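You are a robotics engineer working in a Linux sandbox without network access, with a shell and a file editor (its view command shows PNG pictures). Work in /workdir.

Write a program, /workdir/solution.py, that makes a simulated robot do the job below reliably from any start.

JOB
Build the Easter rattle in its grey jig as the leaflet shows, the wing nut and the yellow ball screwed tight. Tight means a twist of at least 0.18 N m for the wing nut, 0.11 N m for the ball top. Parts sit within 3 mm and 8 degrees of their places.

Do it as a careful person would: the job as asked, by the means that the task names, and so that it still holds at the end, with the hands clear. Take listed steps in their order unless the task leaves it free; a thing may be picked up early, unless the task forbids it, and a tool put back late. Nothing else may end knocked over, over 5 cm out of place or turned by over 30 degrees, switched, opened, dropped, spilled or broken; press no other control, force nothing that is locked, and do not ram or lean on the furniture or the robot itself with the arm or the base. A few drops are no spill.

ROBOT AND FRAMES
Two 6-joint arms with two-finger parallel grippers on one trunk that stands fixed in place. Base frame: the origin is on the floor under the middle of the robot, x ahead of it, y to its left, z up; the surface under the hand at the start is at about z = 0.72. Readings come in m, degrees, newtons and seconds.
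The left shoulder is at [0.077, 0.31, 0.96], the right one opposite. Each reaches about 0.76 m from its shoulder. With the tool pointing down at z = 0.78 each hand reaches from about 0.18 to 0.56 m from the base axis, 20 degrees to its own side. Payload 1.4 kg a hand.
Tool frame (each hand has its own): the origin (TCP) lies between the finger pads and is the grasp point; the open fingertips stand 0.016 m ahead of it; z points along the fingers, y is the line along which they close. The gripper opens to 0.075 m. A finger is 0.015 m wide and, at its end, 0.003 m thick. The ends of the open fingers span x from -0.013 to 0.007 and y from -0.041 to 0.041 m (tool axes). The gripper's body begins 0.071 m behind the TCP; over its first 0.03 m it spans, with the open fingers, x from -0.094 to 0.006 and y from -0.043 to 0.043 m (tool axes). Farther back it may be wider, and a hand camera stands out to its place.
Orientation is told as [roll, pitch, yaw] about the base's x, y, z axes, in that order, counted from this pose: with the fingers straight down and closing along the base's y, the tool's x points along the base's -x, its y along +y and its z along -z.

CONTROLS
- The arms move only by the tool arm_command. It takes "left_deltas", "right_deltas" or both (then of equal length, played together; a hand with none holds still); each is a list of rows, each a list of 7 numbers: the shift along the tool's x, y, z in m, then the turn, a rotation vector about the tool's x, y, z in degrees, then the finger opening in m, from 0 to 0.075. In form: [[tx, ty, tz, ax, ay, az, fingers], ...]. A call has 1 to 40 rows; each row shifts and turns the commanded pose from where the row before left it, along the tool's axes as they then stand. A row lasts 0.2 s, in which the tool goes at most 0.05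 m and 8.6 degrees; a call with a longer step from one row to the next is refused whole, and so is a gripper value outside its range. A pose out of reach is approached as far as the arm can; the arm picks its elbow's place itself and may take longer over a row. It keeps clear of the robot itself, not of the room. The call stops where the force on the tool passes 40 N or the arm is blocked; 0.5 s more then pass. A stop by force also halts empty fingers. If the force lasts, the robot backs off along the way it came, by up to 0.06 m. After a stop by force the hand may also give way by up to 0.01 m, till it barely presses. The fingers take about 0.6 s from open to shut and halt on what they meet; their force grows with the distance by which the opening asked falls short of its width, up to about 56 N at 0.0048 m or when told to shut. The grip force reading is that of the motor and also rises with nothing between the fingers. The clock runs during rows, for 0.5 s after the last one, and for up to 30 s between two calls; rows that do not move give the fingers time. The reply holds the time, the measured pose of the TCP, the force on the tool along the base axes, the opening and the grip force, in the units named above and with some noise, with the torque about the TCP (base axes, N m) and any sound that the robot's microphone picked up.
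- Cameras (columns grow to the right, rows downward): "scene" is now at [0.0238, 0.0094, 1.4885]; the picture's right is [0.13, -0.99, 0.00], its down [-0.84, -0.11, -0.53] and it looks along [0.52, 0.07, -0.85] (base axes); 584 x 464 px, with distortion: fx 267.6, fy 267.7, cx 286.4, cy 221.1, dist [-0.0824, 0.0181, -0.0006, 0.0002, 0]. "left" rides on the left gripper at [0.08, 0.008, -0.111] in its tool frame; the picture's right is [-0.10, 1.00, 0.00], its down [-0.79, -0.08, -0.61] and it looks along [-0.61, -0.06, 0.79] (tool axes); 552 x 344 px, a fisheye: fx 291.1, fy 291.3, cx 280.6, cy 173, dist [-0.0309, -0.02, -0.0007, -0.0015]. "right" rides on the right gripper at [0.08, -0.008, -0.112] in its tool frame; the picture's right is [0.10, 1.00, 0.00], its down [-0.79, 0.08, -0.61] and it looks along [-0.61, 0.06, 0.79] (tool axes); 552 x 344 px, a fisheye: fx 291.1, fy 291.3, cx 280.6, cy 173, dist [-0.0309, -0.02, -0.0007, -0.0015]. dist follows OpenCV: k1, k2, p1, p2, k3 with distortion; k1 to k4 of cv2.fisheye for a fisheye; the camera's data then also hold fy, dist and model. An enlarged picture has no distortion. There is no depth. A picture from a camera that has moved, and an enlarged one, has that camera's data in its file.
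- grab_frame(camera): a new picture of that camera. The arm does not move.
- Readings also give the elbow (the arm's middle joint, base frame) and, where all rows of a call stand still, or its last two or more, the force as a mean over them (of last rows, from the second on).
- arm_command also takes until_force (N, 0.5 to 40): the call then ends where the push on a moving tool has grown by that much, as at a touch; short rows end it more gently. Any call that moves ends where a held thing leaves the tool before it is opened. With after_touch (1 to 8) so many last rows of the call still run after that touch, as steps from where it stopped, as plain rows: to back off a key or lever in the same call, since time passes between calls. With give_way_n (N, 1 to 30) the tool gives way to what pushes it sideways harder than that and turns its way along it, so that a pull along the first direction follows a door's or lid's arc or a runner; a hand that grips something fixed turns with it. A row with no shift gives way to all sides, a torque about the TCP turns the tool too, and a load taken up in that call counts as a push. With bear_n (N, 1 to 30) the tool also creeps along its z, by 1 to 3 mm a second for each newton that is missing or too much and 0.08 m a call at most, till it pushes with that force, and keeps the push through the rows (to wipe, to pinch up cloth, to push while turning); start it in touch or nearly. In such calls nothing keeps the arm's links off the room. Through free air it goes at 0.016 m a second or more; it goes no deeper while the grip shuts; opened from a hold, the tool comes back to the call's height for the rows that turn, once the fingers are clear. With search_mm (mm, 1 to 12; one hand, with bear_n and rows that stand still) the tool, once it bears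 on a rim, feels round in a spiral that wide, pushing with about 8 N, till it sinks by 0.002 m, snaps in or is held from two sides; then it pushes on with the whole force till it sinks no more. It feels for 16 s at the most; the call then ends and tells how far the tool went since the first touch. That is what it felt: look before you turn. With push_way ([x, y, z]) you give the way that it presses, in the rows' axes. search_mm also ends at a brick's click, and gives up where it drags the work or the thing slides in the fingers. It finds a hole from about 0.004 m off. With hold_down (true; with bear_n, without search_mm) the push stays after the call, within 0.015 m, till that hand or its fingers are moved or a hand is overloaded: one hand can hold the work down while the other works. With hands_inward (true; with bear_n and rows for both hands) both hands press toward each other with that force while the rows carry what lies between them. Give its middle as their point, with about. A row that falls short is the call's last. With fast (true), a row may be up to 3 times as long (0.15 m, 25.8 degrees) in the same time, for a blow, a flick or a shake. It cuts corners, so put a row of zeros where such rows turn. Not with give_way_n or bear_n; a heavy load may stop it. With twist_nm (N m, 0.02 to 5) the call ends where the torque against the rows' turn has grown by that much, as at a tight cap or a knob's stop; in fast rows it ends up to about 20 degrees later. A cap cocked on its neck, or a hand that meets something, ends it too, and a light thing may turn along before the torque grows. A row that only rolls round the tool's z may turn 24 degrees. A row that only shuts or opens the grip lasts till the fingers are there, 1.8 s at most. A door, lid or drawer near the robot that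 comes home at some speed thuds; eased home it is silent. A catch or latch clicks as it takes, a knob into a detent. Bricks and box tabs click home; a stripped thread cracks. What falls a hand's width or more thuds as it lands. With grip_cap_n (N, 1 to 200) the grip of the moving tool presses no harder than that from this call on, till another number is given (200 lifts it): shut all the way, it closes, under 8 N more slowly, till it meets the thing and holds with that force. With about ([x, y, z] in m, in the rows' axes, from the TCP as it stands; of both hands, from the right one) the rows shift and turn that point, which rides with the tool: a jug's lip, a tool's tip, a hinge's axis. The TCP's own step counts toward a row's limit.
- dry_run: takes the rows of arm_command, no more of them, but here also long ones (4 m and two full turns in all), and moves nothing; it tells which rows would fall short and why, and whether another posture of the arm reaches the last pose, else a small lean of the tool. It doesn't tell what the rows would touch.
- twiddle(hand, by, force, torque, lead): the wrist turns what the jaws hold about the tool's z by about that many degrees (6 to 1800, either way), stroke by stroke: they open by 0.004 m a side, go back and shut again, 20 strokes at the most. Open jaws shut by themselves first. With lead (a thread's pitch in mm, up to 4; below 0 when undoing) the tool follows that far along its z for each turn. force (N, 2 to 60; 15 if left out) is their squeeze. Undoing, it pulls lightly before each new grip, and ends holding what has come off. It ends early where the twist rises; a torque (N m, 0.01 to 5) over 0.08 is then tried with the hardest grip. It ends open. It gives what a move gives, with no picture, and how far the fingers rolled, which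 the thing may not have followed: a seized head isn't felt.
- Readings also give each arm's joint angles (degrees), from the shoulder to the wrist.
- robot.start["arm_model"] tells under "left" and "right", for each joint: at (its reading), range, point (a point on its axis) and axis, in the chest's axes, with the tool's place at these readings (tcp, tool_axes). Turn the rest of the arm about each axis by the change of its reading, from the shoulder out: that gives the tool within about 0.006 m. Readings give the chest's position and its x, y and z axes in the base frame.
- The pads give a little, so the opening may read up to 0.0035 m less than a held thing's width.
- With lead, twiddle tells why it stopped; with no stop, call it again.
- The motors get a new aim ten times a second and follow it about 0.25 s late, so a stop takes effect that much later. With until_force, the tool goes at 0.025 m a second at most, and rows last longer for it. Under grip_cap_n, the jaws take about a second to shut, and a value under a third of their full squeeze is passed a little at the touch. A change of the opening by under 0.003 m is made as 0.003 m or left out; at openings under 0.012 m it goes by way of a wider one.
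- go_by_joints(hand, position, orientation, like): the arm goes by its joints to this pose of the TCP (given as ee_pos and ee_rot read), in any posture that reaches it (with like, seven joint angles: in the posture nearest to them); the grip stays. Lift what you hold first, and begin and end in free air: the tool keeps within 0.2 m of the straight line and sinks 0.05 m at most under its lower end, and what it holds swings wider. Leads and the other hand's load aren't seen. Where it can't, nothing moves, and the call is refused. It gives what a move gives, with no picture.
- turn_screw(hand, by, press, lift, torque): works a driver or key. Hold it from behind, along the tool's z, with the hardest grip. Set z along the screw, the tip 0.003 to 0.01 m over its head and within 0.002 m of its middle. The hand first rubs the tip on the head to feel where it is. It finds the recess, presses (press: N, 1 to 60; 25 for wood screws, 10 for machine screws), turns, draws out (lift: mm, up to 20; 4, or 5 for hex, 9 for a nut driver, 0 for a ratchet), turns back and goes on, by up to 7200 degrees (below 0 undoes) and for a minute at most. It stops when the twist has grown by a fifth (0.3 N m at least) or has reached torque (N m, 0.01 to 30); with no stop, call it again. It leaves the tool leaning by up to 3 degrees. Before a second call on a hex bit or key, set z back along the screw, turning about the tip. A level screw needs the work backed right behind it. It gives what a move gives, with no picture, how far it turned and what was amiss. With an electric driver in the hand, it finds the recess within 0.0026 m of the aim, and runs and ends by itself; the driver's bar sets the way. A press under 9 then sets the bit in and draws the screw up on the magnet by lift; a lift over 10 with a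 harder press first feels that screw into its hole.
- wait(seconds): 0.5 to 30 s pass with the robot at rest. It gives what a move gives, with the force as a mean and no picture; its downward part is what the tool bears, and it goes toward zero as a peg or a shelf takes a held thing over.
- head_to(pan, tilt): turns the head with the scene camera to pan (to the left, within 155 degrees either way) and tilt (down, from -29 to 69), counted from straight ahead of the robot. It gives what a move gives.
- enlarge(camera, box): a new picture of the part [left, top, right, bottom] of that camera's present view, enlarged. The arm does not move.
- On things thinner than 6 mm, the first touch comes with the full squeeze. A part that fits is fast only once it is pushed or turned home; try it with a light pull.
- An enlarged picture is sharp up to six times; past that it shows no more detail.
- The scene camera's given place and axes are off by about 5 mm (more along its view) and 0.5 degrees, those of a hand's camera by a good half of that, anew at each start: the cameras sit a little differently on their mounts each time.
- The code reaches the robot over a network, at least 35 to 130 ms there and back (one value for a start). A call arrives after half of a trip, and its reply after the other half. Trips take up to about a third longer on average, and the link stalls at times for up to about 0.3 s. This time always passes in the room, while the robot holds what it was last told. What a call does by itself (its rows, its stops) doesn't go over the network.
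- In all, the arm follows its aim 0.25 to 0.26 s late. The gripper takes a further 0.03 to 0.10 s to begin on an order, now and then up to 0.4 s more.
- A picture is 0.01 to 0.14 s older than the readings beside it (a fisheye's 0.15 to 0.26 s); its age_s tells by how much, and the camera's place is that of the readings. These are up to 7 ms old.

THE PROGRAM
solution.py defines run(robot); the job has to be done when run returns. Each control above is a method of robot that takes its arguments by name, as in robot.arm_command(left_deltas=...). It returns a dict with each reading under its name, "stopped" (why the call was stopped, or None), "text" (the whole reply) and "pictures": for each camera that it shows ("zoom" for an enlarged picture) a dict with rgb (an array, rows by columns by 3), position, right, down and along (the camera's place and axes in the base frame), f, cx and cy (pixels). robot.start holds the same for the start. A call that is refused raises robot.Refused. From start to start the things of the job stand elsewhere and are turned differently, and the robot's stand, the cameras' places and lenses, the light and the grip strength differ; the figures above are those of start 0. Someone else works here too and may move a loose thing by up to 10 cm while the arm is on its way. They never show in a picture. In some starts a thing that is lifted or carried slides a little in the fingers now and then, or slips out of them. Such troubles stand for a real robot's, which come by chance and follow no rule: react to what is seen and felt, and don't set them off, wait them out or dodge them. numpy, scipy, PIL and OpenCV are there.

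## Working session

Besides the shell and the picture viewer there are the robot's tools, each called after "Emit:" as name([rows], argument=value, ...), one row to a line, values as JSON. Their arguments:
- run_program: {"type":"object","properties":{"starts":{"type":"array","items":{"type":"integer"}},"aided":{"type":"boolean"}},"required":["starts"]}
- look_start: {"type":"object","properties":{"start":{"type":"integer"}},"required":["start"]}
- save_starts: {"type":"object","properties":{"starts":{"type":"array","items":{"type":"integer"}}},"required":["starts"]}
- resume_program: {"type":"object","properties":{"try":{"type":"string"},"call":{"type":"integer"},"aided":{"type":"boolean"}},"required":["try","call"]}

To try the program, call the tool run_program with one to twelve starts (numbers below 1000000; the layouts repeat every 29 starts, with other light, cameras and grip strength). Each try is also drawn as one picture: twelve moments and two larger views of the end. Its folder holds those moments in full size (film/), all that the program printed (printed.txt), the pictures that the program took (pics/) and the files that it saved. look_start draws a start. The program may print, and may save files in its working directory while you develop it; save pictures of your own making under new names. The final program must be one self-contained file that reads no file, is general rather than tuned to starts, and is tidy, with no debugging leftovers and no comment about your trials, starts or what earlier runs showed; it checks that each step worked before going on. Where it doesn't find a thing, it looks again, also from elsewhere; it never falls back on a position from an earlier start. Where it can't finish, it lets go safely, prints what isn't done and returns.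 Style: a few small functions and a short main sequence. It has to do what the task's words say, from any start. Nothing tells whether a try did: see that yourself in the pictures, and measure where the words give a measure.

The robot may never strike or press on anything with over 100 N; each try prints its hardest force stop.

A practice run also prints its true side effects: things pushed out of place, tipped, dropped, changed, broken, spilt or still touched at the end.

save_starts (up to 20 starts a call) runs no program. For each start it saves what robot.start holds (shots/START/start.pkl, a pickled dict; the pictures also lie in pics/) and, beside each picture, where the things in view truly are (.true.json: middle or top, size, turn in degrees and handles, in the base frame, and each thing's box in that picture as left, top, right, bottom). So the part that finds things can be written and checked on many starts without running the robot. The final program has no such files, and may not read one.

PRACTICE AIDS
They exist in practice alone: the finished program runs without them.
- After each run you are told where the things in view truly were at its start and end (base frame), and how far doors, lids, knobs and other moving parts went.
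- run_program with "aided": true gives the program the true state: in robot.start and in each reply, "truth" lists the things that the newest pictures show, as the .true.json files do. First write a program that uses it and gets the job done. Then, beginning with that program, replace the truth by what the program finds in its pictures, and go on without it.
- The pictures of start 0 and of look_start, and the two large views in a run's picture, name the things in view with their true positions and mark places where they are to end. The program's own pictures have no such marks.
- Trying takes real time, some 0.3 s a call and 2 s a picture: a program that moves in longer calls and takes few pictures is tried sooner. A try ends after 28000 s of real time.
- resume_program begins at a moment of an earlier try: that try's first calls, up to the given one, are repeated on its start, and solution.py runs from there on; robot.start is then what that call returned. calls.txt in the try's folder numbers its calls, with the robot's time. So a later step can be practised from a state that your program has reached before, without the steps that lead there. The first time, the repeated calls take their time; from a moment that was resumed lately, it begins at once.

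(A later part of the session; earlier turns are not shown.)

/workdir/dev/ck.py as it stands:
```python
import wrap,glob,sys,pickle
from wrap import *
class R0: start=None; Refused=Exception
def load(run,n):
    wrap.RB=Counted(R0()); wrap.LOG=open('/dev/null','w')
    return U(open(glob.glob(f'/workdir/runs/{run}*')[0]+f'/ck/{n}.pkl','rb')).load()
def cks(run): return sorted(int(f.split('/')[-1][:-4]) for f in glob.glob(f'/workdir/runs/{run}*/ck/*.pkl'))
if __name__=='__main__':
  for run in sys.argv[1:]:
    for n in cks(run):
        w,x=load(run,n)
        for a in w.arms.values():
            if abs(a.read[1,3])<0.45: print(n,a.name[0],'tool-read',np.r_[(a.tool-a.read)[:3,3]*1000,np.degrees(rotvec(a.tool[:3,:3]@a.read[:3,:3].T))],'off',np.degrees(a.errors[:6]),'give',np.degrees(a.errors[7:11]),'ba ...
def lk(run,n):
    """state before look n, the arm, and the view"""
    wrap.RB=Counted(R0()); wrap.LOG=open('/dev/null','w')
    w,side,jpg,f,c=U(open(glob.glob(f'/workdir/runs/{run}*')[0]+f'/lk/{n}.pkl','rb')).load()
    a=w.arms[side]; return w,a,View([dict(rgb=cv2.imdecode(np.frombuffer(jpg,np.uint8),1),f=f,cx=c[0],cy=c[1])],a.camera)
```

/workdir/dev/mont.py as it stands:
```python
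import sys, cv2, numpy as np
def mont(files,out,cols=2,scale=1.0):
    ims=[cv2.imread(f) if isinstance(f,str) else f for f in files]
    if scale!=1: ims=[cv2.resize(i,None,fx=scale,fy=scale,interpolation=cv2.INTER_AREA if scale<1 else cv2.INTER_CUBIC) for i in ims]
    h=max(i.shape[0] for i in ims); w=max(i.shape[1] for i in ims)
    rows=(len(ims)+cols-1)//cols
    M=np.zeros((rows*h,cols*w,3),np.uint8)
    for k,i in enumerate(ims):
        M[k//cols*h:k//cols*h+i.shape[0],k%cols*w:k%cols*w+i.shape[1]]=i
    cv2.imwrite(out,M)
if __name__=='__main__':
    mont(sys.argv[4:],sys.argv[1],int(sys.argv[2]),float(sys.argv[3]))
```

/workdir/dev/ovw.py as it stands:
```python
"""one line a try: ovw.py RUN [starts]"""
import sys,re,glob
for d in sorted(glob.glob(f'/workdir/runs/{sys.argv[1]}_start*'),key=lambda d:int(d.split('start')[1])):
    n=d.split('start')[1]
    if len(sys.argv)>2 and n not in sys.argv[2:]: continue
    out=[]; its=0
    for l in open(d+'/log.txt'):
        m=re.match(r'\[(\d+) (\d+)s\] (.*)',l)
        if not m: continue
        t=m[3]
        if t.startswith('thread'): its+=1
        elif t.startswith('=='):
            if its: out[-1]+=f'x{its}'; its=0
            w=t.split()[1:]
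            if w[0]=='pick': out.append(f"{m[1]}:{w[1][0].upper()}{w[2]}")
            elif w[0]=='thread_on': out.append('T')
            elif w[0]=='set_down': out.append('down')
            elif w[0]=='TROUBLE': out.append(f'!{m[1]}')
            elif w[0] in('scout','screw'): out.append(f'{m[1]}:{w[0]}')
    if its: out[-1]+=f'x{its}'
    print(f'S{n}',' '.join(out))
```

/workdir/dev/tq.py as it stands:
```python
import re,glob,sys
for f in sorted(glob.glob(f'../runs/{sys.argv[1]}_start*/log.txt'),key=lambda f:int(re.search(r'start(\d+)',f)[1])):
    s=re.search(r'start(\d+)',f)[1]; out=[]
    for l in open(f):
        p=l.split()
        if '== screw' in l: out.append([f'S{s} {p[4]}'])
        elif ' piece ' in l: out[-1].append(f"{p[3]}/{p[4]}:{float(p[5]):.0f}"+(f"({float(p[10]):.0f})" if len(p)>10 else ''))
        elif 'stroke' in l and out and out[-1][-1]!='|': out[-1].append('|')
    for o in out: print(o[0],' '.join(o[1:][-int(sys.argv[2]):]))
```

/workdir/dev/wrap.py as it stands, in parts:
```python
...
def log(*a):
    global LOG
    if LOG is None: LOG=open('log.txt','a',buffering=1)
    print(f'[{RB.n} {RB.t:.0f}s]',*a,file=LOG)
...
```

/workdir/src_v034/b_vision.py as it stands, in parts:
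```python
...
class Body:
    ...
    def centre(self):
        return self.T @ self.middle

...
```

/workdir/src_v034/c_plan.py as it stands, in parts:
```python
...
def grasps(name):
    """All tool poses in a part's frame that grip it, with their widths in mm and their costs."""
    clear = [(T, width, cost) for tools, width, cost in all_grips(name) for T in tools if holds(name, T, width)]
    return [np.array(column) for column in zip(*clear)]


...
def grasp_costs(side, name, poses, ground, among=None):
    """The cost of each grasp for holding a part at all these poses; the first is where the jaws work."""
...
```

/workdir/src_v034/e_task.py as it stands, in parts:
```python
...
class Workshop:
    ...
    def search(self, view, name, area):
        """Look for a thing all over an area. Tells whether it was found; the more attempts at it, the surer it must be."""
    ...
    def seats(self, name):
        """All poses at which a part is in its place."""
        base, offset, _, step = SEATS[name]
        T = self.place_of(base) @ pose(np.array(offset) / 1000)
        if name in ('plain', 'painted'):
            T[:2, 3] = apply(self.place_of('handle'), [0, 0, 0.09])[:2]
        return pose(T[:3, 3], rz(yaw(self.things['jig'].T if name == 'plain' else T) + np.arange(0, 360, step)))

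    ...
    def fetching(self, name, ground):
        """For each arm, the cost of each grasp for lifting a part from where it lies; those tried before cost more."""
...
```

```bash
cd /workdir/dev; cat ../src/c_plan.py
```

```text
# ---------------------------------------------------------------- planning grasps

WORK_AREA = np.c_[oblong(-0.46, 0.58, -0.25, 0.2), np.zeros(4)]  # in the jig's frame
SAFE_HEIGHT = TABLE + 0.17
PAD = np.array([0.0025, 0, 0.012])  # the point of the finger pads that is laid on a grip point
STAND_OFF = 0.1  # from how far a hand reaches for what the other holds
MAKESHIFT = 4  # the cost of a grip that is good for carrying a part, but not for fitting it


class Ground:
    """Height maps of what stands on the table, widened for each class of hand points."""
    CLEARANCES = ((2, 0.0008), (2, 0.003), (7, 0.005))  # sideways in mm, upward in m

    def __init__(self, frame, bodies):
        self.back = pose([0.6, 0.5, 0]) @ inv(frame)
        height = np.zeros((1400, 900), np.float32)
        for body in bodies:
            i, j, z = self.cells(self.back @ body.T, body.shape.cloud(0.0012))
            np.maximum.at(height, (i, j), np.float32(z))
        self.beds = cv2.erode(cv2.dilate(height, np.ones((5, 5))), np.ones((11, 11)))
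        if bodies:  # the next workplace, and the leaflets behind the work
            height[1160:, 300:] = 0.14
            height = np.maximum(height, np.float32(np.clip((np.arange(900) - 650) * 0.004, 0, 0.3)))
        self.taken = height > 0
        self.maps = np.array([cv2.dilate(height, np.ones((2 * r + 1, 2 * r + 1))) + lift for r, lift in self.CLEARANCES])

    @staticmethod
    def cells(T, points):
        x, y, z = np.moveaxis(np.float32(T[..., :3, :3]) @ np.float32(points.T) + np.float32(T[..., :3, 3:]), -2, 0)
        return np.int32(x * 1000).clip(0, 1399), np.int32(y * 1000).clip(0, 899), z

    def room(self, T, points, classes):
        """The least height to spare under points that ride with each of the poses T."""
        i, j, z = self.cells(self.back @ T, points)
        return (z - self.maps[classes, i, j]).min(-1)

    def bed(self, view, shape, T, lift, tip):
        """Lift a thing along the line of sight, and let it sink and tip (radians a step) until it rests."""
        R, centre = T[:3, :3], shape.cloud(0.004).mean(0)
        points = np.r_[shape.corners, shape.cloud(0.004)] - centre
        pixel, z = view.pixels(apply(T, centre)), apply(T, centre)[2] + lift
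        for _ in range(4):
            i, j, height = self.cells(self.back @ pose(view.on_level(pixel, z), R), points)
            x, y, _ = R @ points.T
            rise, *turn = linprog([1, 0, 0], np.c_[-np.ones_like(x), -y, x], height - self.beds[i, j],
                                  bounds=[(None, None), (-tip, tip), (-tip, tip)]).x
            R, z = rot([*turn, 0]) @ R, z + rise
        return pose(view.on_level(pixel, z), R) @ pose(-centre)

    def elbow_room(self, T, points):
        """How far points that ride with the poses T keep from all things, the table's edges and the jig's shadow."""
        free = np.uint8(~self.taken)
        free[:185] = free[:, :280] = free[480:870, 500:] = 0
        return cv2.distanceTransform(free, cv2.DIST_L2, 3)[self.cells(self.back @ T, points)[:2]].min(-1) / 1000

    def admits(self, tools, widths, extra):
        """Whether the hand is clear at each tool pose, with its jaws wider than the grip by extra (mm)."""
        clear = np.zeros(len(tools), bool)
        for width in np.unique(widths):
            for k in np.array_split(np.flatnonzero(widths == width), len(tools) // 500 + 1):
                clear[k] = self.room(tools[k], *hand_points(min(width + extra, 75))) > 0
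        return clear


def sure_grips(name):
    """Where to grip a part for fitting it: (a point in mm, the direction of closing in degrees, cost)."""
    faces = [((x, 0, z), 90, abs(x - 78) / 40 + max(z - 4, 0) / 5) for x in range(18, 160, 15) for z in (4, 5.7, 7.2)]
    return dict(
        handle=[((0, 0, z), a, cost) for z, cost in ((36, 1), (50, 0), (58, 0.2), (92, 1.5)) for a in (0, 90)],
        plain=faces + [((164, 0, 36), a, MAKESHIFT) for a in range(0, 180, 15)],
        cog=[((0, 0, z), a, z / 20) for z in (10, 15, 19) for a in np.arange(22.5, 180, 45)],
        block=[((x, 0, z), 90, abs(x - 148) / 20 + z / 20) for x in (136, 148, 160) for z in (12, 18)]
        + [((148, 0, z), 0, 2 + z / 20) for z in (12, 18)],
        reed=[((x, 0, z), 90, abs(x) / 30 + z / 20) for x in (-45, -30, -15, 0, 15) for z in (12, 17)],
        painted=faces,
        nut=[((0, 0, 12), 0, 0), ((0, 0, 10), 0, 0.2), ((0, 0, 8), 90, 1)],
        ball=[((0, 0, z), a, z / 10 - 1.1) for z in (11, 16) for a in range(0, 180, 15)])[name]


def jaws_round(name, frame, pitches, radius):
    """Tool poses that close on a part along a frame's x axis, and the part's width (mm) within a radius of that axis."""
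    near = apply(inv(frame), SHAPES[name].cloud(0.001))
    span = near[norm(near[:, 1:], axis=1) < radius, 0]
    R = np.concatenate([frame[:3, :3] @ rz(-90) @ ry(pitches) @ flip for flip in rz([0, 180])])
    return pose(apply(frame, [(span.min() + span.max()) / 2, 0, 0]) - R @ PAD, R), round(np.ptp(span) * 1000)


def all_grips(name):
    """Sets of (tool poses, width, cost): the sure grips, and makeshift ones from all sides however the part lies."""
    for point, direction, cost in sure_grips(name):
        yield *jaws_round(name, pose(np.divide(point, 1000), rz(direction)), np.arange(0, 360, 5), 0.005), cost
    shape = SHAPES[name]
    ways = ([0], range(0, 180, 15), (-25, 0, 25)) if shape.length < 0.1 else ((-0.04, 0.04), [90], [0])
    for attitude, shift, direction, slant in itertools.product(ATTITUDES[name] if name != 'handle' else [], *ways):
        lying = resting(shape, attitude, np.array([shift, 0]), 0)
        x, _, z = apply(lying, shape.cloud(0.002)).T
        top = z[abs(x) < 0.01].max()
        frame = pose([0, 0, max(top - 0.009, 0)], rz(direction) @ ry(slant))
        tools, width = jaws_round(name, inv(lying) @ frame, np.arange(130, 235, 5), 0.011)
        if width < 64:
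            tools = lying @ tools
            tools[:, 2, 3] += (min(0.2 * top, 0.002) - lowest(tools, fingers(width + 6))).clip(0)
            yield inv(lying) @ tools, width, MAKESHIFT + 2 * abs(np.sin(np.radians(2 * direction))) + abs(slant) / 12


@functools.lru_cache(None)
def grasps(name):
    """All tool poses in a part's frame that grip it, with their widths in mm and their costs."""
    clear = [(T, width, cost) for tools, width, cost in all_grips(name) for T in tools if holds(name, T, width)]
    return [np.array(column) for column in zip(*clear)]


def holds(name, tool, width):
    """Whether a grasp lays both pads on a part and keeps the hand off the rest of it."""
    x, y, z = apply(inv(tool), SHAPES[name].cloud(0.002)).T * 1000
    in_palm = (z < -55) & (x < 13) & (x > -102) & (abs(y) < 50) | (norm([x - 87, y, z + 120], axis=0) < 30)
    in_finger = (abs(y) > width / 2 + 2.5) & (abs(y) < width / 2 + 30) & (z < 17) & (x < 8) & (x > z - 23)
    between = y[(z < 15) & (x < 7) & (x > z - 21)]
    return not (in_palm | in_finger).any() and len(between) > 0 and np.ptp(between) > width / 2


def strain(side, tools):
    """A cost for tool poses that lean far, look level or near a joint limit; infinite out of reach or at the trunk."""
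    spare = slack(side, tools)
    lean = np.degrees(np.arccos(-tools[..., 2, 2].clip(-1, 1)))
    backward = np.degrees(np.arcsin(tools[..., 2, 0].clip(0, 1)))
    sight = np.degrees(np.arcsin(tools[..., 2, :3] @ [0.53, 0, -0.84]))
    cost = ((lean - 15) / 30) ** 2 + backward / 20 + np.maximum(20 - sight, 0) / 8
    cost += np.maximum(20 - spare, 0) ** 2 / 80 + np.maximum(8 - spare, 0)
    x, y, z = np.moveaxis(tools[..., :3, :] @ WRIST, -1, 0)
    return np.where((spare > 0) & (lean < 97) & ((x > 0.21) | (abs(y) > 0.17) | (z > 0.93)), cost, np.inf)


def grasp_costs(side, name, poses, ground, among=None):
    """The cost of each grasp for holding a part at all these poses; the first is where the jaws work."""
    tools, widths, _ = grasps(name)
    cost = np.full(len(tools), np.inf)
    k = np.flatnonzero((poses[0] @ tools)[:, 2, 2] < -0.17 if among is None else among)
    cost[k] = np.max([strain(side, T @ tools[k]) for T in poses], axis=0)
    checks = [(poses[0], 6, np.inf), (poses[0], 1, np.inf), *[(T, 16, np.inf) for T in poses[2:]], (poses[0], 12, 1.5)]
    for T, extra, penalty in checks:
        k = np.flatnonzero(np.isfinite(cost))
        cost[k[~ground.admits(T @ tools[k], widths[k], extra)]] += penalty
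    return cost


def stopovers(part, jig, ground):
    """Free poses on the table at which a part can be set down, and their costs. Small parts right themselves."""
    shape, count, turns = part.shape, 8000, [UPRIGHT]
    if part.T[2, 2] < 0.8:
        turns += [*ATTITUDES[part.name][:3], *[rx(a) for a in (10, 20, 30) if shape.size < 0.1]]
    turn = RANDOM.integers(len(turns), size=count)
    rests = np.array([resting(shape, R, np.zeros(2), 0) for R in turns])
    places = RANDOM.uniform([-0.4, -0.21, 0], [0.54, 0.1, 0], (count, 3))
    spots = jig @ pose(places, rz(RANDOM.uniform(0, 360, count))) @ rests[turn]
    room = ground.elbow_room(spots, thin(shape.cloud(0.002), 0.012))
    keep = np.flatnonzero(room > 0.012)[:1500]
    return spots[keep], 3 * np.exp(-room[keep] / 0.03) + 2 * np.arccos(spots[keep, 2, 2].clip(-1, 1))


def cheapest(options):
    return min(options, key=lambda option: option[0])


def shortlist(cost, spread):
    """Some of the grasps that are within a spread of the cheapest."""
    return np.argsort(cost + spread * RANDOM.random(len(cost)))[:min(np.isfinite(cost).sum(), 25)]


def best_stopover(part, jig, ground, fetch, deliver):
    """The cheapest (cost, side, grasp, pose) for setting a part down between a grasp of fetch and one of deliver."""
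    tools, widths, own = grasps(part.name)
    spots, total = stopovers(part, jig, ground)
    bare, ups = Ground(jig, []), (inv(jig) @ spots)[:, 2].round(4)

    def options(costs):
        """For each spot the best cost, side and grasp. A skew grip is no good for tipping the part."""
        best = np.tile([np.inf, 0, 0], (len(spots), 1))
        for upward, (side, cost) in itertools.product(np.unique(ups, axis=0), costs.items()):
            cost = cost + 10 * (own - MAKESHIFT).clip(0) * (1 - upward[:3] @ part.T[2, :3])
            rows, k = np.flatnonzero((ups == upward).all(1)), np.flatnonzero(np.isfinite(cost))
            at = spots[rows[0]] @ tools[k]
            cost[k[(at[:, 2, 2] > -0.17) | ~bare.admits(at, widths[k], 12)]] = np.inf
            k = shortlist(cost, 2)
            if len(k):
                at = spots[rows, None] @ tools[k]
                sums = cost[k] + np.maximum(strain(side, at), strain(side, up(0.04) @ at))
                found = np.c_[sums.min(1), np.full(len(rows), side), k[sums.argmin(1)]]
                best[rows] = np.where(found[:, :1] < best[rows, :1], found, best[rows])
        return best

    first, second = options(fetch), options(deliver)
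    total = total + first[:, 0] + np.minimum(second[:, 0], 30)
    for n in np.argsort(total)[:np.isfinite(total).sum()]:
        k = np.int32([first[n, 2], second[n, 2]] if np.isfinite(second[n, 0]) else [first[n, 2]])
        if ground.admits(spots[n] @ tools[k], widths[k], 14).all():
            return total[n], int(first[n, 1]), k[0], spots[n]
    return np.inf, 0, 0, None


def best_handover(name, jig, fetch, deliver):
    """The cheapest (cost, side, grasp, pose, second grasp) for passing a part to the other hand in the air."""
    tools, widths, _ = grasps(name)
    places, turns = RANDOM.uniform([-0.15, -0.2, 0.2], [0.3, -0.08, 0.3], (6000, 3)), RANDOM.normal(size=(6000, 4))
    spots = jig @ pose(places, Rotation.from_quat(turns).as_matrix()) @ pose(-SHAPES[name].middle)
    spots = spots[lowest(spots, SHAPES[name]) > SAFE_HEIGHT]

    def holders(side, costs):
        """Some grasps, each with the hand's points and its cost at every spot; the hand keeps to its own side."""
        for k in shortlist(costs[side], 15):
            at = spots @ tools[k]
            cost = np.maximum(strain(side, at), strain(side, at @ up(-STAND_OFF))) + costs[side][k]
            yield k, cKDTree(apply(tools[k], hand_points(widths[k] + 24)[0])), np.where(side * at[:, 1, 2] < -0.2, cost, np.inf)

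    ways = [(np.inf, 0, 0, None, 0)]
    for side in fetch:
        for (a, giver, first), (b, taker, second) in itertools.product(holders(side, fetch), holders(-side, deliver)):
            if not giver.count_neighbors(taker, 0.02):
                ways.append(((first + second).min(), side, a, spots[(first + second).argmin()], b))
    return cheapest(ways)
```

```bash
cd /workdir/dev; export PYTHONPATH=.:$PYTHONPATH OMP_NUM_THREADS=1 OPENBLAS_NUM_THREADS=1; cat > t42.py <<'E'
from ck import *
w,x=load('034_start63',801)
for n,b in w.things.items(): print(n,b.centre[:3,3]*1000,round(yaw(b.T),1),np.degrees(np.arccos(b.T[2,2])).round(1))
f=w.fetching('painted',w.ground('painted'))
print({s:(np.isfinite(c).sum(),c.min()) for s,c in f.items()})
name='painted';earlier=ORDER[:5];own=grasps(name)[2]
ground=w.ground(name,*earlier,fitted=earlier); entry=up(0.027)
for s in w.arms:
    c=np.array([grasp_costs(s,name,[G,entry@G],ground,own<4) for G in w.seats(name)]); print(s,np.isfinite(c).sum(),c.min())
w,x=load('034_start63',552)
for n in ('painted','rest'): b=w.things[n]; print(n,b.centre[:3,3]*1000,round(yaw(b.T),1),np.degrees(np.arccos(b.T[2,2])).round(1))
w,x=load('034_start63',565)
for n in ('painted','rest'): b=w.things[n]; print(n,b.centre[:3,3]*1000,round(yaw(b.T),1),np.degrees(np.arccos(b.T[2,2])).round(1))
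E
python t42.py; sed -n 1004,1032p ../runs/034_start63/log.txt | cut -c1-260
cat > terr.py <<'E'
"""belief minus truth while threading, before contact"""
import re,glob,sys,numpy as np
np.set_printoptions(precision=0,suppress=True)
R={}
for f in sorted(glob.glob(f'../runs/{sys.argv[1]}_start*/log.txt'),key=lambda f:int(re.search(r'start(\d+)',f)[1])):
    s=re.search(r'start(\d+)',f)[1]; D={};F={}
    for l in open(f):
        p=l.split()
        if len(p)>3 and p[2] in('thread','inspect') and 'true' in l:
            v=re.findall(r'\[([^\]]*)\]',l); e=np.array(v[1].split(),float)[:3]; t=np.array(eval(v[-1]))*1000
            if p[2]=='thread': D.setdefault(p[3],[]).append((e,t))
            else: F[p[3]]=t
    for n in D:
        if n in F: R.setdefault(n,[]).append(f"{s}:{np.mean([e-(t-F[n]) for e,t in D[n][1:5]],0).round().astype(int)}".replace('  ',' ').replace('[ ','['))
for n in R: print(n,*R[n])
E
python terr.py 034; python terr.py 033
```

```text
jig [513.9 148.5 761.6] -90.1 0.0
painted [482.7 550.  724. ] -117.3 0.0
block [513.5  76.2 819.8] -89.4 0.0
rack [ 477.4 -136.1  735.2] -124.4 0.1
rest [516.1 519.8 727.1] -116.1 0.1
cog [514.3 225.  819.4] 90.0 0.0
handle [514.  224.5 789.7] -91.0 0.0
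reed [513.5 142.9 819.1] -90.0 0.0
plain [513.9 146.4 826. ] -90.1 0.0
nut [341.7 403.5 727.5] 28.6 92.9
ball [368.9  45.9 733.7] 14.8 0.0
{1: (np.int64(0), np.float64(inf)), -1: (np.int64(0), np.float64(inf))}
1 600 0.13588206454473392
-1 87 2.0433914759677108
painted [477.1 539.9 737.9] -116.0 0.3
rest [516.9 519.5 726.8] -116.3 0.1
painted [474.3 536.8 766.3] -116.1 1.4
rest [516.5 519.3 727. ] -116.1 0.0
[775 767s] == TROUBLE the painted does not go into its place
[775 767s] CHECKPOINT 775 trouble
[775 767s] == recover
[775 767s] == plan painted False
[775 767s] == set_down left
[776 768s]    l 1 at [510.5 160.7 852.6] lead [ 0.2  0.5  0.  -0.1 -0.   0. ] F [ 4.  -2.1  4.4] M [-33.  -8.   7.] w38.9 g56   
[777 769s]    l 21 at [489.6 170.2 880. ] lead [0. 0. 0. 0. 0. 0.] F [-4.   0.8 -2.4] M [-12.  -4.   3.] w38.9 g56  as the arm can: row 2 (row 2: joint 4, 6 at its end (1 is at the shoulder); short by 0.014 m and 1.0 degrees)  
[778 774s]    l 20 at [481.7 552.5 784.8] lead [  0.6  -3.4 -13.9  -0.7  -0.5   0.1] F [-1.4 -1.5 -0.5] M [3. 3. 2.] w38.9 g56   
[779 774s]   round painted 0.90 0.3/0.6; fingers 0.90 0.0/0.1; rest 0.82 4.0/0.6
[780 776s]    l 2 at [483.4 553.9 770.1] lead [ -1.1  -4.8 -14.3  -0.5  -0.4   0.2] F [-0.1 -0.3  0.1] M [0. 0. 1.] w38.9 g56   
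[781 776s]   look f182 painted 0.86 0.1/0.1
[782 776s]   lookH f1478 painted 0.73 1.1/0.3
[783 778s]    l 2 at [483.5 554.3 760.9] lead [ -1.3  -5.2 -14.   -0.7  -0.2   0.6] F [ 0.1 -0.9 -0.4] M [-5.  3.  4.] w38.9 g56   
[784 778s]    l 1 at [482.3 551.2 752.2] lead [ -1.   -5.8 -13.4  -0.6  -0.3   0.6] F [ 0.5 -0.4  1.3] M [-1.  5. -5.] w38.9 g56   
[785 779s]    l 1 at [482.5 550.1 752.1] lead [ -1.3  -6.1 -13.2  -0.7  -0.2   0.6] F [ 0.8 -0.3  0.7] M [-4.  3. -1.] w38.9 g56   
[786 780s]    l 1 at [482. 549. 751.] lead [ -1.1  -5.8 -12.1  -0.6  -0.2   0.7] F [ 0.1  1.2 -0.7] M [-2.  0. -5.] w38.9 g56   
[787 781s]    l 1 at [482. 549. 751.] lead [ -0.9  -5.8 -12.1  -0.6  -0.2   0.7] F [-0.1  0.7 -0.7] M [-4.  1.  0.] w38.9 g56   
[788 782s]    l 1 at [481.  551.8 755.8] lead [ 1.  -2.8 -5.9 -0.2 -0.6  0.5] F [-2.4 -1.5 -0.3] M [-3. -7. -2.] w38.9 g56   
[789 783s]    l 0 at [482.7 552.7 757.2] lead [-0.7 -3.7 -7.3 -0.4 -0.2  0.6] F [ 1.3  0.8 -1.2] M [ 0. -2. -5.] w52.1 g0   
[790 785s]    l 2 at [483.5 556.1 794.9] lead [-0.7 -3.4 -7.8 -0.6 -0.   0.2] F [-0.2 -0.2 -0.5] M [-1. -4.  2.] w52.1 g0   
[790 785s] == survey
[791 787s]    l 6 at [483.9 559.1 915.9] lead [-0.4 -2.9 -8.3 -0.5 -0.2  0.2] F [-1.1 -2.1 -2.5] M [  5. -11.   3.] w52.1 g0   
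[792 792s]    l 13 at [181.2 525.4 981.2] lead [ -2.9  -5.  -11.   -0.9  -0.1   0.1] F [0.6 1.8 1. ] M [1. 2. 4.] w52.1 g0   
[793 793s]    l 1 at [177.9 519.5 970. ] lead [ 0.3  0.9 -0.1  0.1 -0.2  0.1] F [-0.2  0.5  0.4] M [-1.  4. -3.] w52.1 g0   
[801 793s]   look head jig 0.69 0.0/0.0; handle 0.54 1.4/0.5; plain 0.79 1.1/0.6; cog 0.60 2.5/1.0; block 0.87 1.0/0.6; reed 0.58 0.5/0.3; painted 0.64 11.4/0.2; ball 0.90 0.1/0.0; rack 0.93 1.6/0.1; rest 0.66 0.3/0.2; nut 0.68 0.0/0.1 missing set()
[801 793s] == plan painted True
[801 793s] == plan painted True
[801 793s] == plan painted True
[801 793s] == TROUBLE no grasp reaches the painted
handle 32:[0 0 0] 37:[1 0 0] 43:[1 0 0] 58:[1 0 0] 59:[-1 0 0] 60:[0 0 0] 62:[0 0 0] 63:[1 0 0] 65:[1 0 0] 68:[0 0 0] 69:[1 0 0] 71:[0 -1 1]
plain 32:[0 0 0] 37:[0 0 0] 43:[-1 -1 1] 58:[-1 0 0] 59:[0 0 1] 60:[0 0 1] 62:[-1 0 1] 63:[-1 -2 2] 65:[-1 0 1] 68:[0 -1 0] 69:[1 -1 -1] 71:[-1 -1 1]
cog 32:[-1 0 1] 37:[0 0 1] 43:[0 1 0] 58:[0 0 0] 59:[-1 0 0] 60:[0 0 1] 62:[0 0 0] 63:[0 0 0] 65:[0 0 1] 68:[0 0 0] 69:[1 0 0] 71:[1 0 0]
block 32:[0 -1 0] 37:[0 1 0] 43:[-1 -1 1] 58:[-1 1 1] 59:[-2 1 1] 60:[0 -1 1] 62:[1 0 1] 63:[0 0 0] 65:[0 1 1] 68:[1 0 1] 69:[0 1 0] 71:[0 -1 1]
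reed 32:[0 -2 0] 37:[-1 -1 0] 43:[0 0 1] 58:[0 -2 0] 59:[0 0 0] 60:[0 1 0] 62:[0 1 0] 63:[1 -1 0] 65:[0 -1 0] 68:[0 0 0] 69:[2 -2 0] 71:[0 1 0]
painted 32:[0 0 0] 37:[-2 0 1] 43:[0 0 1] 58:[1 -1 1] 59:[-1 0 1] 60:[0 0 1] 62:[-1 1 0] 65:[1 0 2] 68:[1 -1 1] 69:[2 0 -2] 71:[1 0 0]
nut 32:[-3 0 1] 37:[-2 1 0] 43:[-1 1 0] 58:[-2 0 0] 59:[-2 -2 1] 60:[1 0 -1] 62:[-2 1 0] 65:[-2 2 0] 68:[-1 0 -1] 69:[-1 -1 0] 71:[0 1 0]
ball 32:[0 -1 0] 37:[0 1 0] 43:[0 0 1] 58:[0 0 0] 59:[-1 0 1] 60:[0 -1 1] 62:[0 -2 1] 65:[0 -2 1] 68:[0 -1 0] 69:[0 0 1] 71:[-1 -2 1]
handle 29:[0 0 0] 30:[0 0 0] 32:[0 0 0] 33:[1 0 0] 35:[2 0 0] 37:[1 0 0] 38:[1 0 0] 39:[1 0 0] 40:[1 0 0] 41:[0 0 0] 42:[0 0 0] 43:[1 0 1]
plain 29:[-1 0 1] 30:[-1 1 1] 32:[-1 1 2] 33:[-1 1 1] 35:[0 0 0] 37:[0 0 0] 38:[0 1 -1] 39:[1 2 -1] 40:[0 1 -1] 41:[0 1 1] 42:[2 0 -1] 43:[0 1 1]
cog 29:[0 1 0] 30:[-1 0 0] 32:[0 0 0] 33:[0 0 0] 35:[1 0 0] 37:[0 1 1] 38:[0 1 -1] 39:[0 0 0] 40:[0 0 0] 41:[0 1 0] 42:[-1 -1 0]
block 29:[1 2 1] 30:[-1 1 0] 32:[1 0 0] 33:[1 0 0] 35:[1 0 1] 37:[0 0 0] 38:[0 0 1] 39:[1 0 1] 40:[1 0 0] 41:[0 1 1] 42:[1 0 1]
reed 29:[0 -1 0] 30:[1 0 -1] 32:[-1 0 0] 33:[0 1 0] 35:[-2 0 0] 37:[-1 0 0] 38:[0 0 0] 39:[1 0 0] 40:[0 -1 0] 41:[0 0 0] 42:[0 1 1]
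painted 29:[0 0 0] 30:[-1 -1 2] 32:[0 0 0] 33:[0 0 1] 35:[0 0 -1] 37:[-1 0 1] 38:[1 0 1] 39:[1 1 1] 40:[2 1 -3] 41:[2 0 0] 42:[1 1 0]
nut 29:[-1 2 0] 30:[-2 2 1] 32:[-2 1 6] 33:[-1 2 0] 35:[-2 2 0] 37:[-1 0 6] 38:[0 0 0] 39:[-1 0 -1] 40:[-1 1 1] 41:[0 1 0] 42:[-1 1 0]
ball 29:[0 -1 0] 30:[-1 -1 1] 33:[0 -1 1] 35:[0 0 0] 38:[0 -1 0] 39:[0 0 0] 40:[0 0 0] 41:[1 -3 0] 42:[-1 -1 0]
```

```bash
cd /workdir/dev; export PYTHONPATH=.:$PYTHONPATH OMP_NUM_THREADS=1 OPENBLAS_NUM_THREADS=1; grep -n -B14 -A12 TROUBLE ../runs/034_start69/log.txt | cut -c1-230; echo; grep -n -B8 -A3 TROUBLE ../runs/034_start58/log.txt | cut -c1-230; python ovw.py 034 | cut -c1-420
```

```text
1390-[1117 1236s]    l 0 at [559.4  56.5 859. ] lead [ 0.2 -0.3 -2.2  0.1  0.3 -2. ] F [ 0.7 -1.   2. ] M [-4.  0. 26.] w11.8 g56   
1391-[1118 1237s]    l 0 at [559.4  56.5 859. ] lead [ 0.2 -0.3 -2.2  0.1  0.3 -2. ] F [ 2.2 -1.9  0.6] M [-5.  6. 27.] w11.8 g56   
1392-[1119 1238s]    l 0 at [559.4  56.5 859. ] lead [ 0.2 -0.3 -2.2  0.1  0.3 -1.9] F [ 1.9 -0.9  0.6] M [-5.  2. 25.] w11.8 g56   
1393-[1119 1238s]   piece 25 23 20.2 true [0.564, 0.055, 0.85] 12.0 0
1394-[1120 1239s]    l 1 at [559.8  57.  858.9] lead [-0.1 -0.7 -2.1  0.2  0.1 -2.2] F [-3.3  1.4 -0.1] M [-13. -10.  30.] w11.8 g56   
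1395-[1121 1239s]    l 0 at [559.9  57.  859. ] lead [-0.2 -0.7 -2.2  0.2  0.1 -2.1] F [-2.3  0.2  0.3] M [-4. -2. 30.] w11.8 g56   
1396-[1122 1240s]    l 0 at [559.9  57.  859. ] lead [-0.2 -0.7 -2.2  0.2  0.1 -2. ] F [-2.5  0.9  0.1] M [-8.  2. 28.] w11.8 g56   
1397-[1123 1241s]    l 0 at [559.9  57.  859. ] lead [-0.2 -0.7 -2.2  0.2  0.1 -1.9] F [-2.1  1.6  0.5] M [-4.  5. 27.] w11.8 g56   
1398-[1124 1242s]    l 0 at [559.9  57.  859. ] lead [-0.2 -0.7 -2.2  0.2  0.1 -1.9] F [-0.6  0.5 -0.4] M [-2.  4. 26.] w11.8 g56   
1399-[1124 1242s]   piece 26 24 21.8 true [0.565, 0.055, 0.851] 11.0 0
1400-[1125 1243s]    l 0 at [560.6  55.3 858.9] lead [-1.   1.1 -2.   0.3  0.6 -0.6] F [ 1.1 -0.8  0.5] M [3. 2. 9.] w49.9 g0   
1401-[1126 1246s]    l 13 at [558.7  53.4 863.5] lead [-0.2 -0.7 -2.7 -0.1  0.2  0.3] F [-3.1  1.7 -0.7] M [-2.  2. -3.] w49.9 g0   
1402-[1127 1246s]   look f1270 block 0.94 1.2/0.2; painted 0.83 0.4/0.2; plain 0.67 0.3/0.3; nut! 0.28 0.4/3.3
1403-[1128 1246s]   lookH f1269 jig 0.76 0.1/0.0; block 0.73 0.5/0.0; painted 0.66 0.3/0.1; plain 0.73 0.5/0.2; nut! 0.32 1.2/14.6
1404:[1128 1246s] == TROUBLE the nut does not show in its place
1405-[1128 1246s] CHECKPOINT 1128 trouble
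1406-[1128 1246s] == recover
1407-[1128 1246s] == survey
1408-[1129 1250s]    l 3 at [559.3  52.6 904.1] lead [-0.5 -0.7  3.  -0.2 -0.3  0. ] F [ 2.  -1.5  0. ] M [ 1. -1. -4.] w49.9 g0   
1409-[1130 1257s]    l 23 at [165.7 530.2 970. ] lead [-2.2 -2.3  0.  -0.2 -0.4 -0.1] F [0.7 1.1 0.4] M [5. 6. 3.] w49.9 g0   
1410-[1131 1258s]    l 1 at [165.7 530.2 970. ] lead [-2.2 -2.3  0.  -0.2 -0.4 -0.1] F [1.  1.5 0.8] M [3. 2. 1.] w49.9 g0   
1411-[1139 1258s]   look head jig 0.77 0.1/0.0; handle 0.69 0.5/0.6; plain 0.82 1.0/0.1; cog 0.44 0.6/0.3; block 0.90 0.7/0.3; reed 0.97 1.6/0.1; painted 0.79 1.0/0.1; nut 0.56 2.4/2.7; ball 0.95 0.1/0.1; rack 0.83 1.0/0.2; rest 0
1412-[1139 1258s] == screw nut
1413-[1140 1263s]    l 1 at [166.6 530.6 970. ] lead [-0.6 -0.  -0.1 -0.  -0.2  0. ] F [ 0.7 -0.7 -1.1] M [-5. -3. -2.] w49.9 g0   
1414-[1141 1270s]    l 22 at [559.9  54.9 908.4] lead [-0.7 -1.1 -1.3  0.2 -0.2  0.2] F [-3.4  2.1 -0.8] M [ 1.  2. -2.] w49.9 g0   
1415-[1142 1271s]    l 1 at [559.9  54.9 908.4] lead [-0.7 -1.1 -1.3  0.2 -0.2  0.2] F [-2.9  2.6  0. ] M [ 3.  3. -6.] w49.9 g0   
1416-[1143 1271s]   round fingers 0.83 0.1/0.1; jig 0.80 2.1/0.6; nut 0.66 0.6/0.5

839-[659 816s]    r 29 at [ 386.2 -173.9  913.3] lead [ 0.2 -0.6 -0.1  0.  -0.1 -0.2] F [ 0.6  0.6 -0.6] M [1. 3. 0.] w30.8 g56   
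840-[660 818s]    r 8 at [ 386.9 -172.6  766.8] lead [-0.4 -2.  -1.2 -0.1  0.2 -0. ] F [ 0.4 -0.2  0.6] M [ 1. -2. -1.] w30.8 g55   
841-[661 818s]   round fingers 0.67 0.1/0.1; nut 0.70 4.2/2.3; rack 0.89 0.5/0.3
842-[662 820s]    r 1 at [ 385.7 -176.5  755. ] lead [-0.1 -0.8 -0.9  0.2  0.3 -0.3] F [-0.4 -0.4  0.7] M [-1.  3.  2.] w30.8 g55   
843-[663 820s]   look f1014 nut 0.75 0.2/2.3
844-[664 820s]   lookH f1351 jig 0.81 0.1/0.0
845-[665 822s]    r 1 at [ 385.3 -177.5  745.9] lead [ 0.3  0.3 -1.2 -0.1 -0.2 -0.2] F [0.  0.3 0.2] M [-1.  2.  4.] w30.8 g56   
846-[666 823s]    r 1 at [ 386.5 -176.5  743.4] lead [0. 0. 0. 0. 0. 0.] F [ 2.4  1.5 -0.6] M [1. 6. 0.] w11.8 g55 stopped in row 2 (right hand): the held thing left the tool; the commanded pose is now the measured one  
847:[666 823s] == TROUBLE the right arm was stopped: stopped in row 2 (right hand): the held thing left the tool; the commanded pose is now the measured one
848-[666 823s] CHECKPOINT 666 trouble
849-[666 823s] == recover
850-[666 823s] == plan nut False
S32 13:scout 13:scout 13:scout 13:scout 13:scout 13:scout 13:scout 13:scout 13:Lhandle Tx21 101:Lplain Tx18 187:Lcog Tx19 270:Rblock Tx18 356:Rreed down 388:Lreed Tx11 451:Lpainted down 482:Lpainted Tx5 526:Lnut down 555:Lnut Tx3 590:screw 997:Lball Tx9 1052:screw
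S37 16:scout 16:scout 16:scout 16:scout 16:scout 16:scout 16:scout 16:scout 16:Lball down 44:Lhandle Tx24 145:Lplain Tx19 232:Lcog Tx21 328:Lblock Tx23 429:Lreed Tx15 506:Lpainted Tx7 556:Lnut down 581:Lnut Tx7 629:screw 1097:Lball Tx9 1151:screw
S43 16:scout 16:scout 16:scout 16:scout 16:scout 16:scout 16:scout 16:scout 16:Lhandle Tx23 117:Lplain down 149:Lplain Tx17 231:Lcog Tx27 340:Rblock Tx14 412:Rreed Tx15 486:Lpainted Tx15 562:Lnut down 591:Rnut down 623:Lnut Tx8 677:screw 1105:Rball Tx9 1165:screw
S58 16:scout 16:scout 16:scout 16:scout 16:scout 16:scout 16:scout 16:scout 16:Lnut down 46:Rhandle Tx23 149:Lplain down 180:Lplain Tx13 251:Lcog Tx26 361:Lblock Tx15 433:Rreed down 468:Lreed Tx16 549:Lpainted Tx12 616:Rnut 625:scout 633:Rnut 641:Rnut down !666 down 678:scout 699:Rnut Tx6 744:screw 1220:Lball Tx5 1267:screw
S59 16:scout 16:scout 16:scout 16:scout 16:scout 16:scout 16:scout 16:scout 16:Lhandle Tx22 108:Lplain down 134:Lplain Tx18 218:Lcog Tx25 322:Lblock Tx15 394:Lreed Tx21 487:Lpainted Tx19 571:Lnut down 600:Lnut Tx5 641:screw 1061:Lball Tx8 1111:screw
S60 16:scout 16:scout 16:scout 16:scout 16:scout 16:scout 16:scout 16:scout 16:Lhandle Tx26 122:Lplain Tx20 212:Lcog Tx21 306:Rblock Tx16 386:Rreed Tx14 456:Lpainted Tx7 508:Lnut down 533:Lnut Tx7 586:screw 1043:Rball Tx10 1101:screw
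S62 16:scout 16:scout 16:scout 16:scout 16:scout 16:scout 16:scout 16:scout 16:Lhandle Tx24 114:Lplain Tx17 194:Lcog Tx28 307:Lblock down 339:Rblock Tx13 410:Rreed Tx19 500:Lpainted down 529:Lpainted Tx10 591:Lnut 597:scout 601:Lnut down 631:Rnut 640:scout 644:Lnut Tx27 760:screw 1208:Lball Tx14 1284:screw
S63 16:scout 16:scout 16:scout 16:scout 16:scout 16:scout 16:scout 16:scout 16:Lhandle Tx20 105:Lplain down 134:Lplain 140:scout 144:Lplain Tx19 233:Lcog Tx21 323:Lblock Tx25 423:Rreed down 457:Lreed Tx21 552:Lpainted Tx60 !775 down !801 !809 !817
S65 16:scout 16:scout 16:scout 16:scout 16:scout 16:scout 16:scout 16:scout 16:Lhandle Tx23 115:Lplain Tx17 194:Lcog Tx21 288:Lblock Tx12 353:Lreed Tx19 441:Lpainted Tx15 518:Lnut 535:scout 543:Lnut 564:scout 572:Lnut 593:scout 600:Lnut down 631:Lnut Tx13 697:screw 1133:Rball Tx8 1182:screw
S68 16:scout 16:scout 16:scout 16:scout 16:scout 16:scout 16:scout 16:scout 16:Rhandle Tx21 113:Lplain down 145:Rplain Tx17 227:Lcog Tx21 324:Rblock Tx24 424:Rreed Tx11 487:Lpainted Tx14 558:Lnut down 587:Rnut Tx10 650:screw 1220:Lball Tx6 1268:screw
S69 16:scout 16:scout 16:scout 16:scout 16:scout 16:scout 16:scout 16:scout 16:Lhandle Tx24 120:Lplain down 147:Lplain Tx13 214:Lcog Tx23 316:Lblock Tx22 410:Lreed Tx17 496:Lpainted Tx10 553:Rnut down 583:Lnut down 617:Lnut Tx9 670:screw !1128 1139:screw 1298:Lball Tx7 1350:screw
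S71 16:scout 16:scout 16:scout 16:scout 16:scout 16:scout 16:scout 25:scout 25:Rnut down 51:Rhandle Tx20 139:Rplain down 171:Rplain Tx29 288:Rcog Tx22 382:Rblock Tx24 480:Rreed Tx23 577:Rpainted Tx16 651:Rnut 668:scout 672:Rnut down 703:scout 707:Rnut Tx6 751:screw 1149:Rball Tx12 1211:screw
```

```bash
cd /workdir/dev; export PYTHONPATH=.:$PYTHONPATH OMP_NUM_THREADS=1 OPENBLAS_NUM_THREADS=1; awk -F'[][ ]' '$2>1085 && $2<1300' ../runs/034_start69/log.txt | grep -E "piece|inspect|TROUBLE" | cut -c1-130 | sed 's/true \[0.56[0-9]*, 0.05[0-9]*,//'; python tq.py 034 6 | cut -c1-200;  cd ../runs/034_start69/ov; python /workdir/dev/mont.py /tmp/a.png 3 0.9 1127.jpg 1128.jpg 1145.jpg
```

```text
[1086 1205s]   piece 5 3 8.0  0.85] 14.0 0
[1087 1206s]   piece 7 6 15.0  0.85] 14.0 0
[1095 1213s]   piece 23 22 13.0  0.85] 14.0 0
[1100 1217s]   piece 25 23 18.0  0.85] 13.0 0
[1105 1223s] inspect nut 0.2 0.3 [-0.2 -0.3 -0.2 -0.1  0.3 -0. ]  0.85] 14.0 0
[1108 1228s]   piece 2 1 18.0  0.85] 13.0 0
[1109 1229s]   piece 4 3 12.0  0.85] 13.0 0
[1110 1230s]   piece 6 5 10.0  0.85] 13.0 0
[1111 1230s]   piece 8 7 8.0  0.85] 13.0 0
[1112 1232s]   piece 10 10 8.0  0.85] 13.0 0
[1119 1238s]   piece 25 23 20.2  0.85] 12.0 0
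[1124 1242s]   piece 26 24 21.8  0.851] 11.0 0
[1128 1246s] == TROUBLE the nut does not show in its place
[1146 1273s] inspect nut 0.3 0.1 [-0.   0.1 -0.1 -0.5  1.2 -0. ]  0.85] 12.0 0
[1150 1277s] inspect nut 0.2 0.3 [ 0.1  0.2 -0.1 -0.7  0.4 -0. ]  0.85] 12.0 0
[1154 1283s]   piece 8 7 13.0  0.851] 11.0 0
[1161 1289s]   piece 22 21 14.0  0.851] 11.0 0
[1166 1294s]   piece 24 22 24.0  0.851] 10.0 1
[1170 1298s] inspect nut 0.2 0.3 [-0.3 -0.  -0.   0.8  0.9  0. ]  0.85] 11.0 0
[1175 1305s]   piece 14 13 15.5  0.851] 10.0 1
[1180 1309s]   piece 16 14 22.3  0.851] 9.0 1
[1185 1313s]   piece 17 15 19.8  0.851] 8.0 1
[1190 1317s]   piece 18 17 20.0  0.851] 7.0 1
[1195 1321s]   piece 20 18 16.7  0.851] 6.0 1
[1196 1322s]   piece 21 19 19.0  0.851] 5.0 1
[1197 1323s]   piece 23 20 15.0  0.851] 3.0 1
[1206 1331s]   piece 48 47 7.0  0.85] -23.0 0
[1209 1334s]   piece 62 61 10.0  0.851] -37.0 0
[1211 1336s]   piece 69 67 9.0  0.85] -44.0 0
[1213 1338s]   piece 77 75 7.0  0.85] -51.0 0
[1218 1342s]   piece 79 78 15.2  0.85] -54.0 0
[1223 1348s] inspect nut -0.2 0.3 [-0.3  0.1  0.2  0.4  0.2  0. ]  0.85] -55.0 0
[1233 1361s] inspect nut 0.0 0.3 [-0.3  0.   0.1  0.4  0.4 -0. ]  0.85] -55.0 0
[1243 1375s] inspect nut 0.0 0.2 [-0.2  0.1  0.   0.5  0.1  0. ]  0.85] -55.0 0
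[1253 1389s] inspect nut 0.0 0.3 [-0.3 -0.   0.1  0.4  0.3 -0. ]  0.85] -54.0 0
[1264 1403s] inspect nut 0.0 0.3 [-0.3  0.1  0.1  0.5  0.2  0. ]  0.85] -54.0 0
[1275 1418s] inspect nut 0.0 0.2 [-0.2  0.1  0.   0.5  0.3  0. ]  0.85] -53.0 0
[1285 1432s] inspect nut -0.0 0.2 [-0.2  0.1  0.1  0.5  0.2  0. ]  0.85] -53.0 0
[1291 1442s]   piece 20 19 11.0  0.851] -54.0 1
[1296 1446s]   piece 22 20 26.0  0.851] -54.0 1
S32 nut 70/68:17(-142) 72/70:19(-144) 73/71:18(-145) 75/73:19(-147) 76/75:21(-149) 77/76:25(-150)
S32 ball 89/88:10(176) 91/90:12(174) 93/92:14(173) 95/94:14(171) 96/95:18(170) 97/96:23(169)
S37 nut 25/23:20(9) 26/25:22(8) 27/26:20(7) 29/27:21(5) 30/28:23(4) 31/29:25(3)
S37 ball 95/94:17(8) 96/95:17(7) 97/96:19(6) 98/97:18(6) | 4/3:28(5)
S43 nut 120/118:18(-7) | 2/1:22(-7) 3/2:22(-8) 4/3:22(-9) 6/4:25(-10)
S43 ball 2/1:8(-12) 4/3:13(-13) 6/5:17(-15) 7/6:15(-16) 9/7:18(-17) 10/9:20(-18)
S58 nut 44/42:10(-167) 46/44:24(-168) 47/46:19(-170) 48/47:13(-171) 50/49:19(-173) 52/50:27(-174)
S58 ball 89/88:15(-176) 90/89:14(-177) 92/91:14(-179) 94/92:18(179) 95/93:16(178) 96/94:27(178)
S59 nut 77/75:21(39) 78/76:23(38) 79/77:22(37) 80/79:24(36) 81/79:20(36) 83/81:25(35)
S59 ball 90/89:19(70) 91/90:16(69) 92/91:17(68) 93/92:16(67) 95/93:12(66) 96/94:24(64)
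S60 nut 69/68:21(174) 71/69:21(173) 72/70:20(172) 73/71:18(171) 75/73:21(169) 76/74:25(168)
S60 ball 80/79:8(-37) 83/81:11(-39) 85/83:15(-41) 86/85:18(-42) 87/86:15(-44) 89/87:19(-45)
S62 nut 52/50:19(10) 53/51:21(9) 54/53:21(7) 56/54:21(6) 57/55:20(5) 58/57:25(4)
S62 ball 90/89:15(-150) 91/90:14(-151) 93/92:15(-153) 94/93:16(-154) 96/94:14(-155) 97/95:28(-156)
S65 nut 73/72:13(-11) 75/74:17(-13) 77/75:14(-15) | 2/1:17(-15) 4/2:26(-16)
S65 ball 90/89:13(43) 92/90:15(42) 94/92:17(40) 95/93:16(39) 96/95:16(38) 97/96:21(37)
S68 nut 73/71:20(169) 74/73:19(167) 76/74:16(165) | 2/1:17(166) 4/2:28(166)
S68 ball 90/89:11(-27) 92/91:14(-29) 94/93:15(-30) 95/94:15(-31) 97/96:13(-33) 98/97:22(-34)
S69 nut 4/3:12(13) 6/5:10(13) 8/7:8(13) 10/10:8(13) 25/23:20(12) 26/24:22(11)
S69 nut 69/67:9(-44) 77/75:7(-51) 79/78:15(-54) | 20/19:11(-54) 22/20:26(-54)
S69 ball 95/94:16(-69) 96/95:13(-71) 98/97:17(-72) | 2/1:12(-72) 4/2:29(-73)
S71 nut 3/2:23(16) 5/3:23(15) 6/4:22(14) 7/5:22(13) 8/6:24(12) 9/7:25(11)
S71 ball 96/95:16(-5) 97/96:16(-6) 99/98:19(-7) | 2/1:11(-7) 4/2:22(-7)
```

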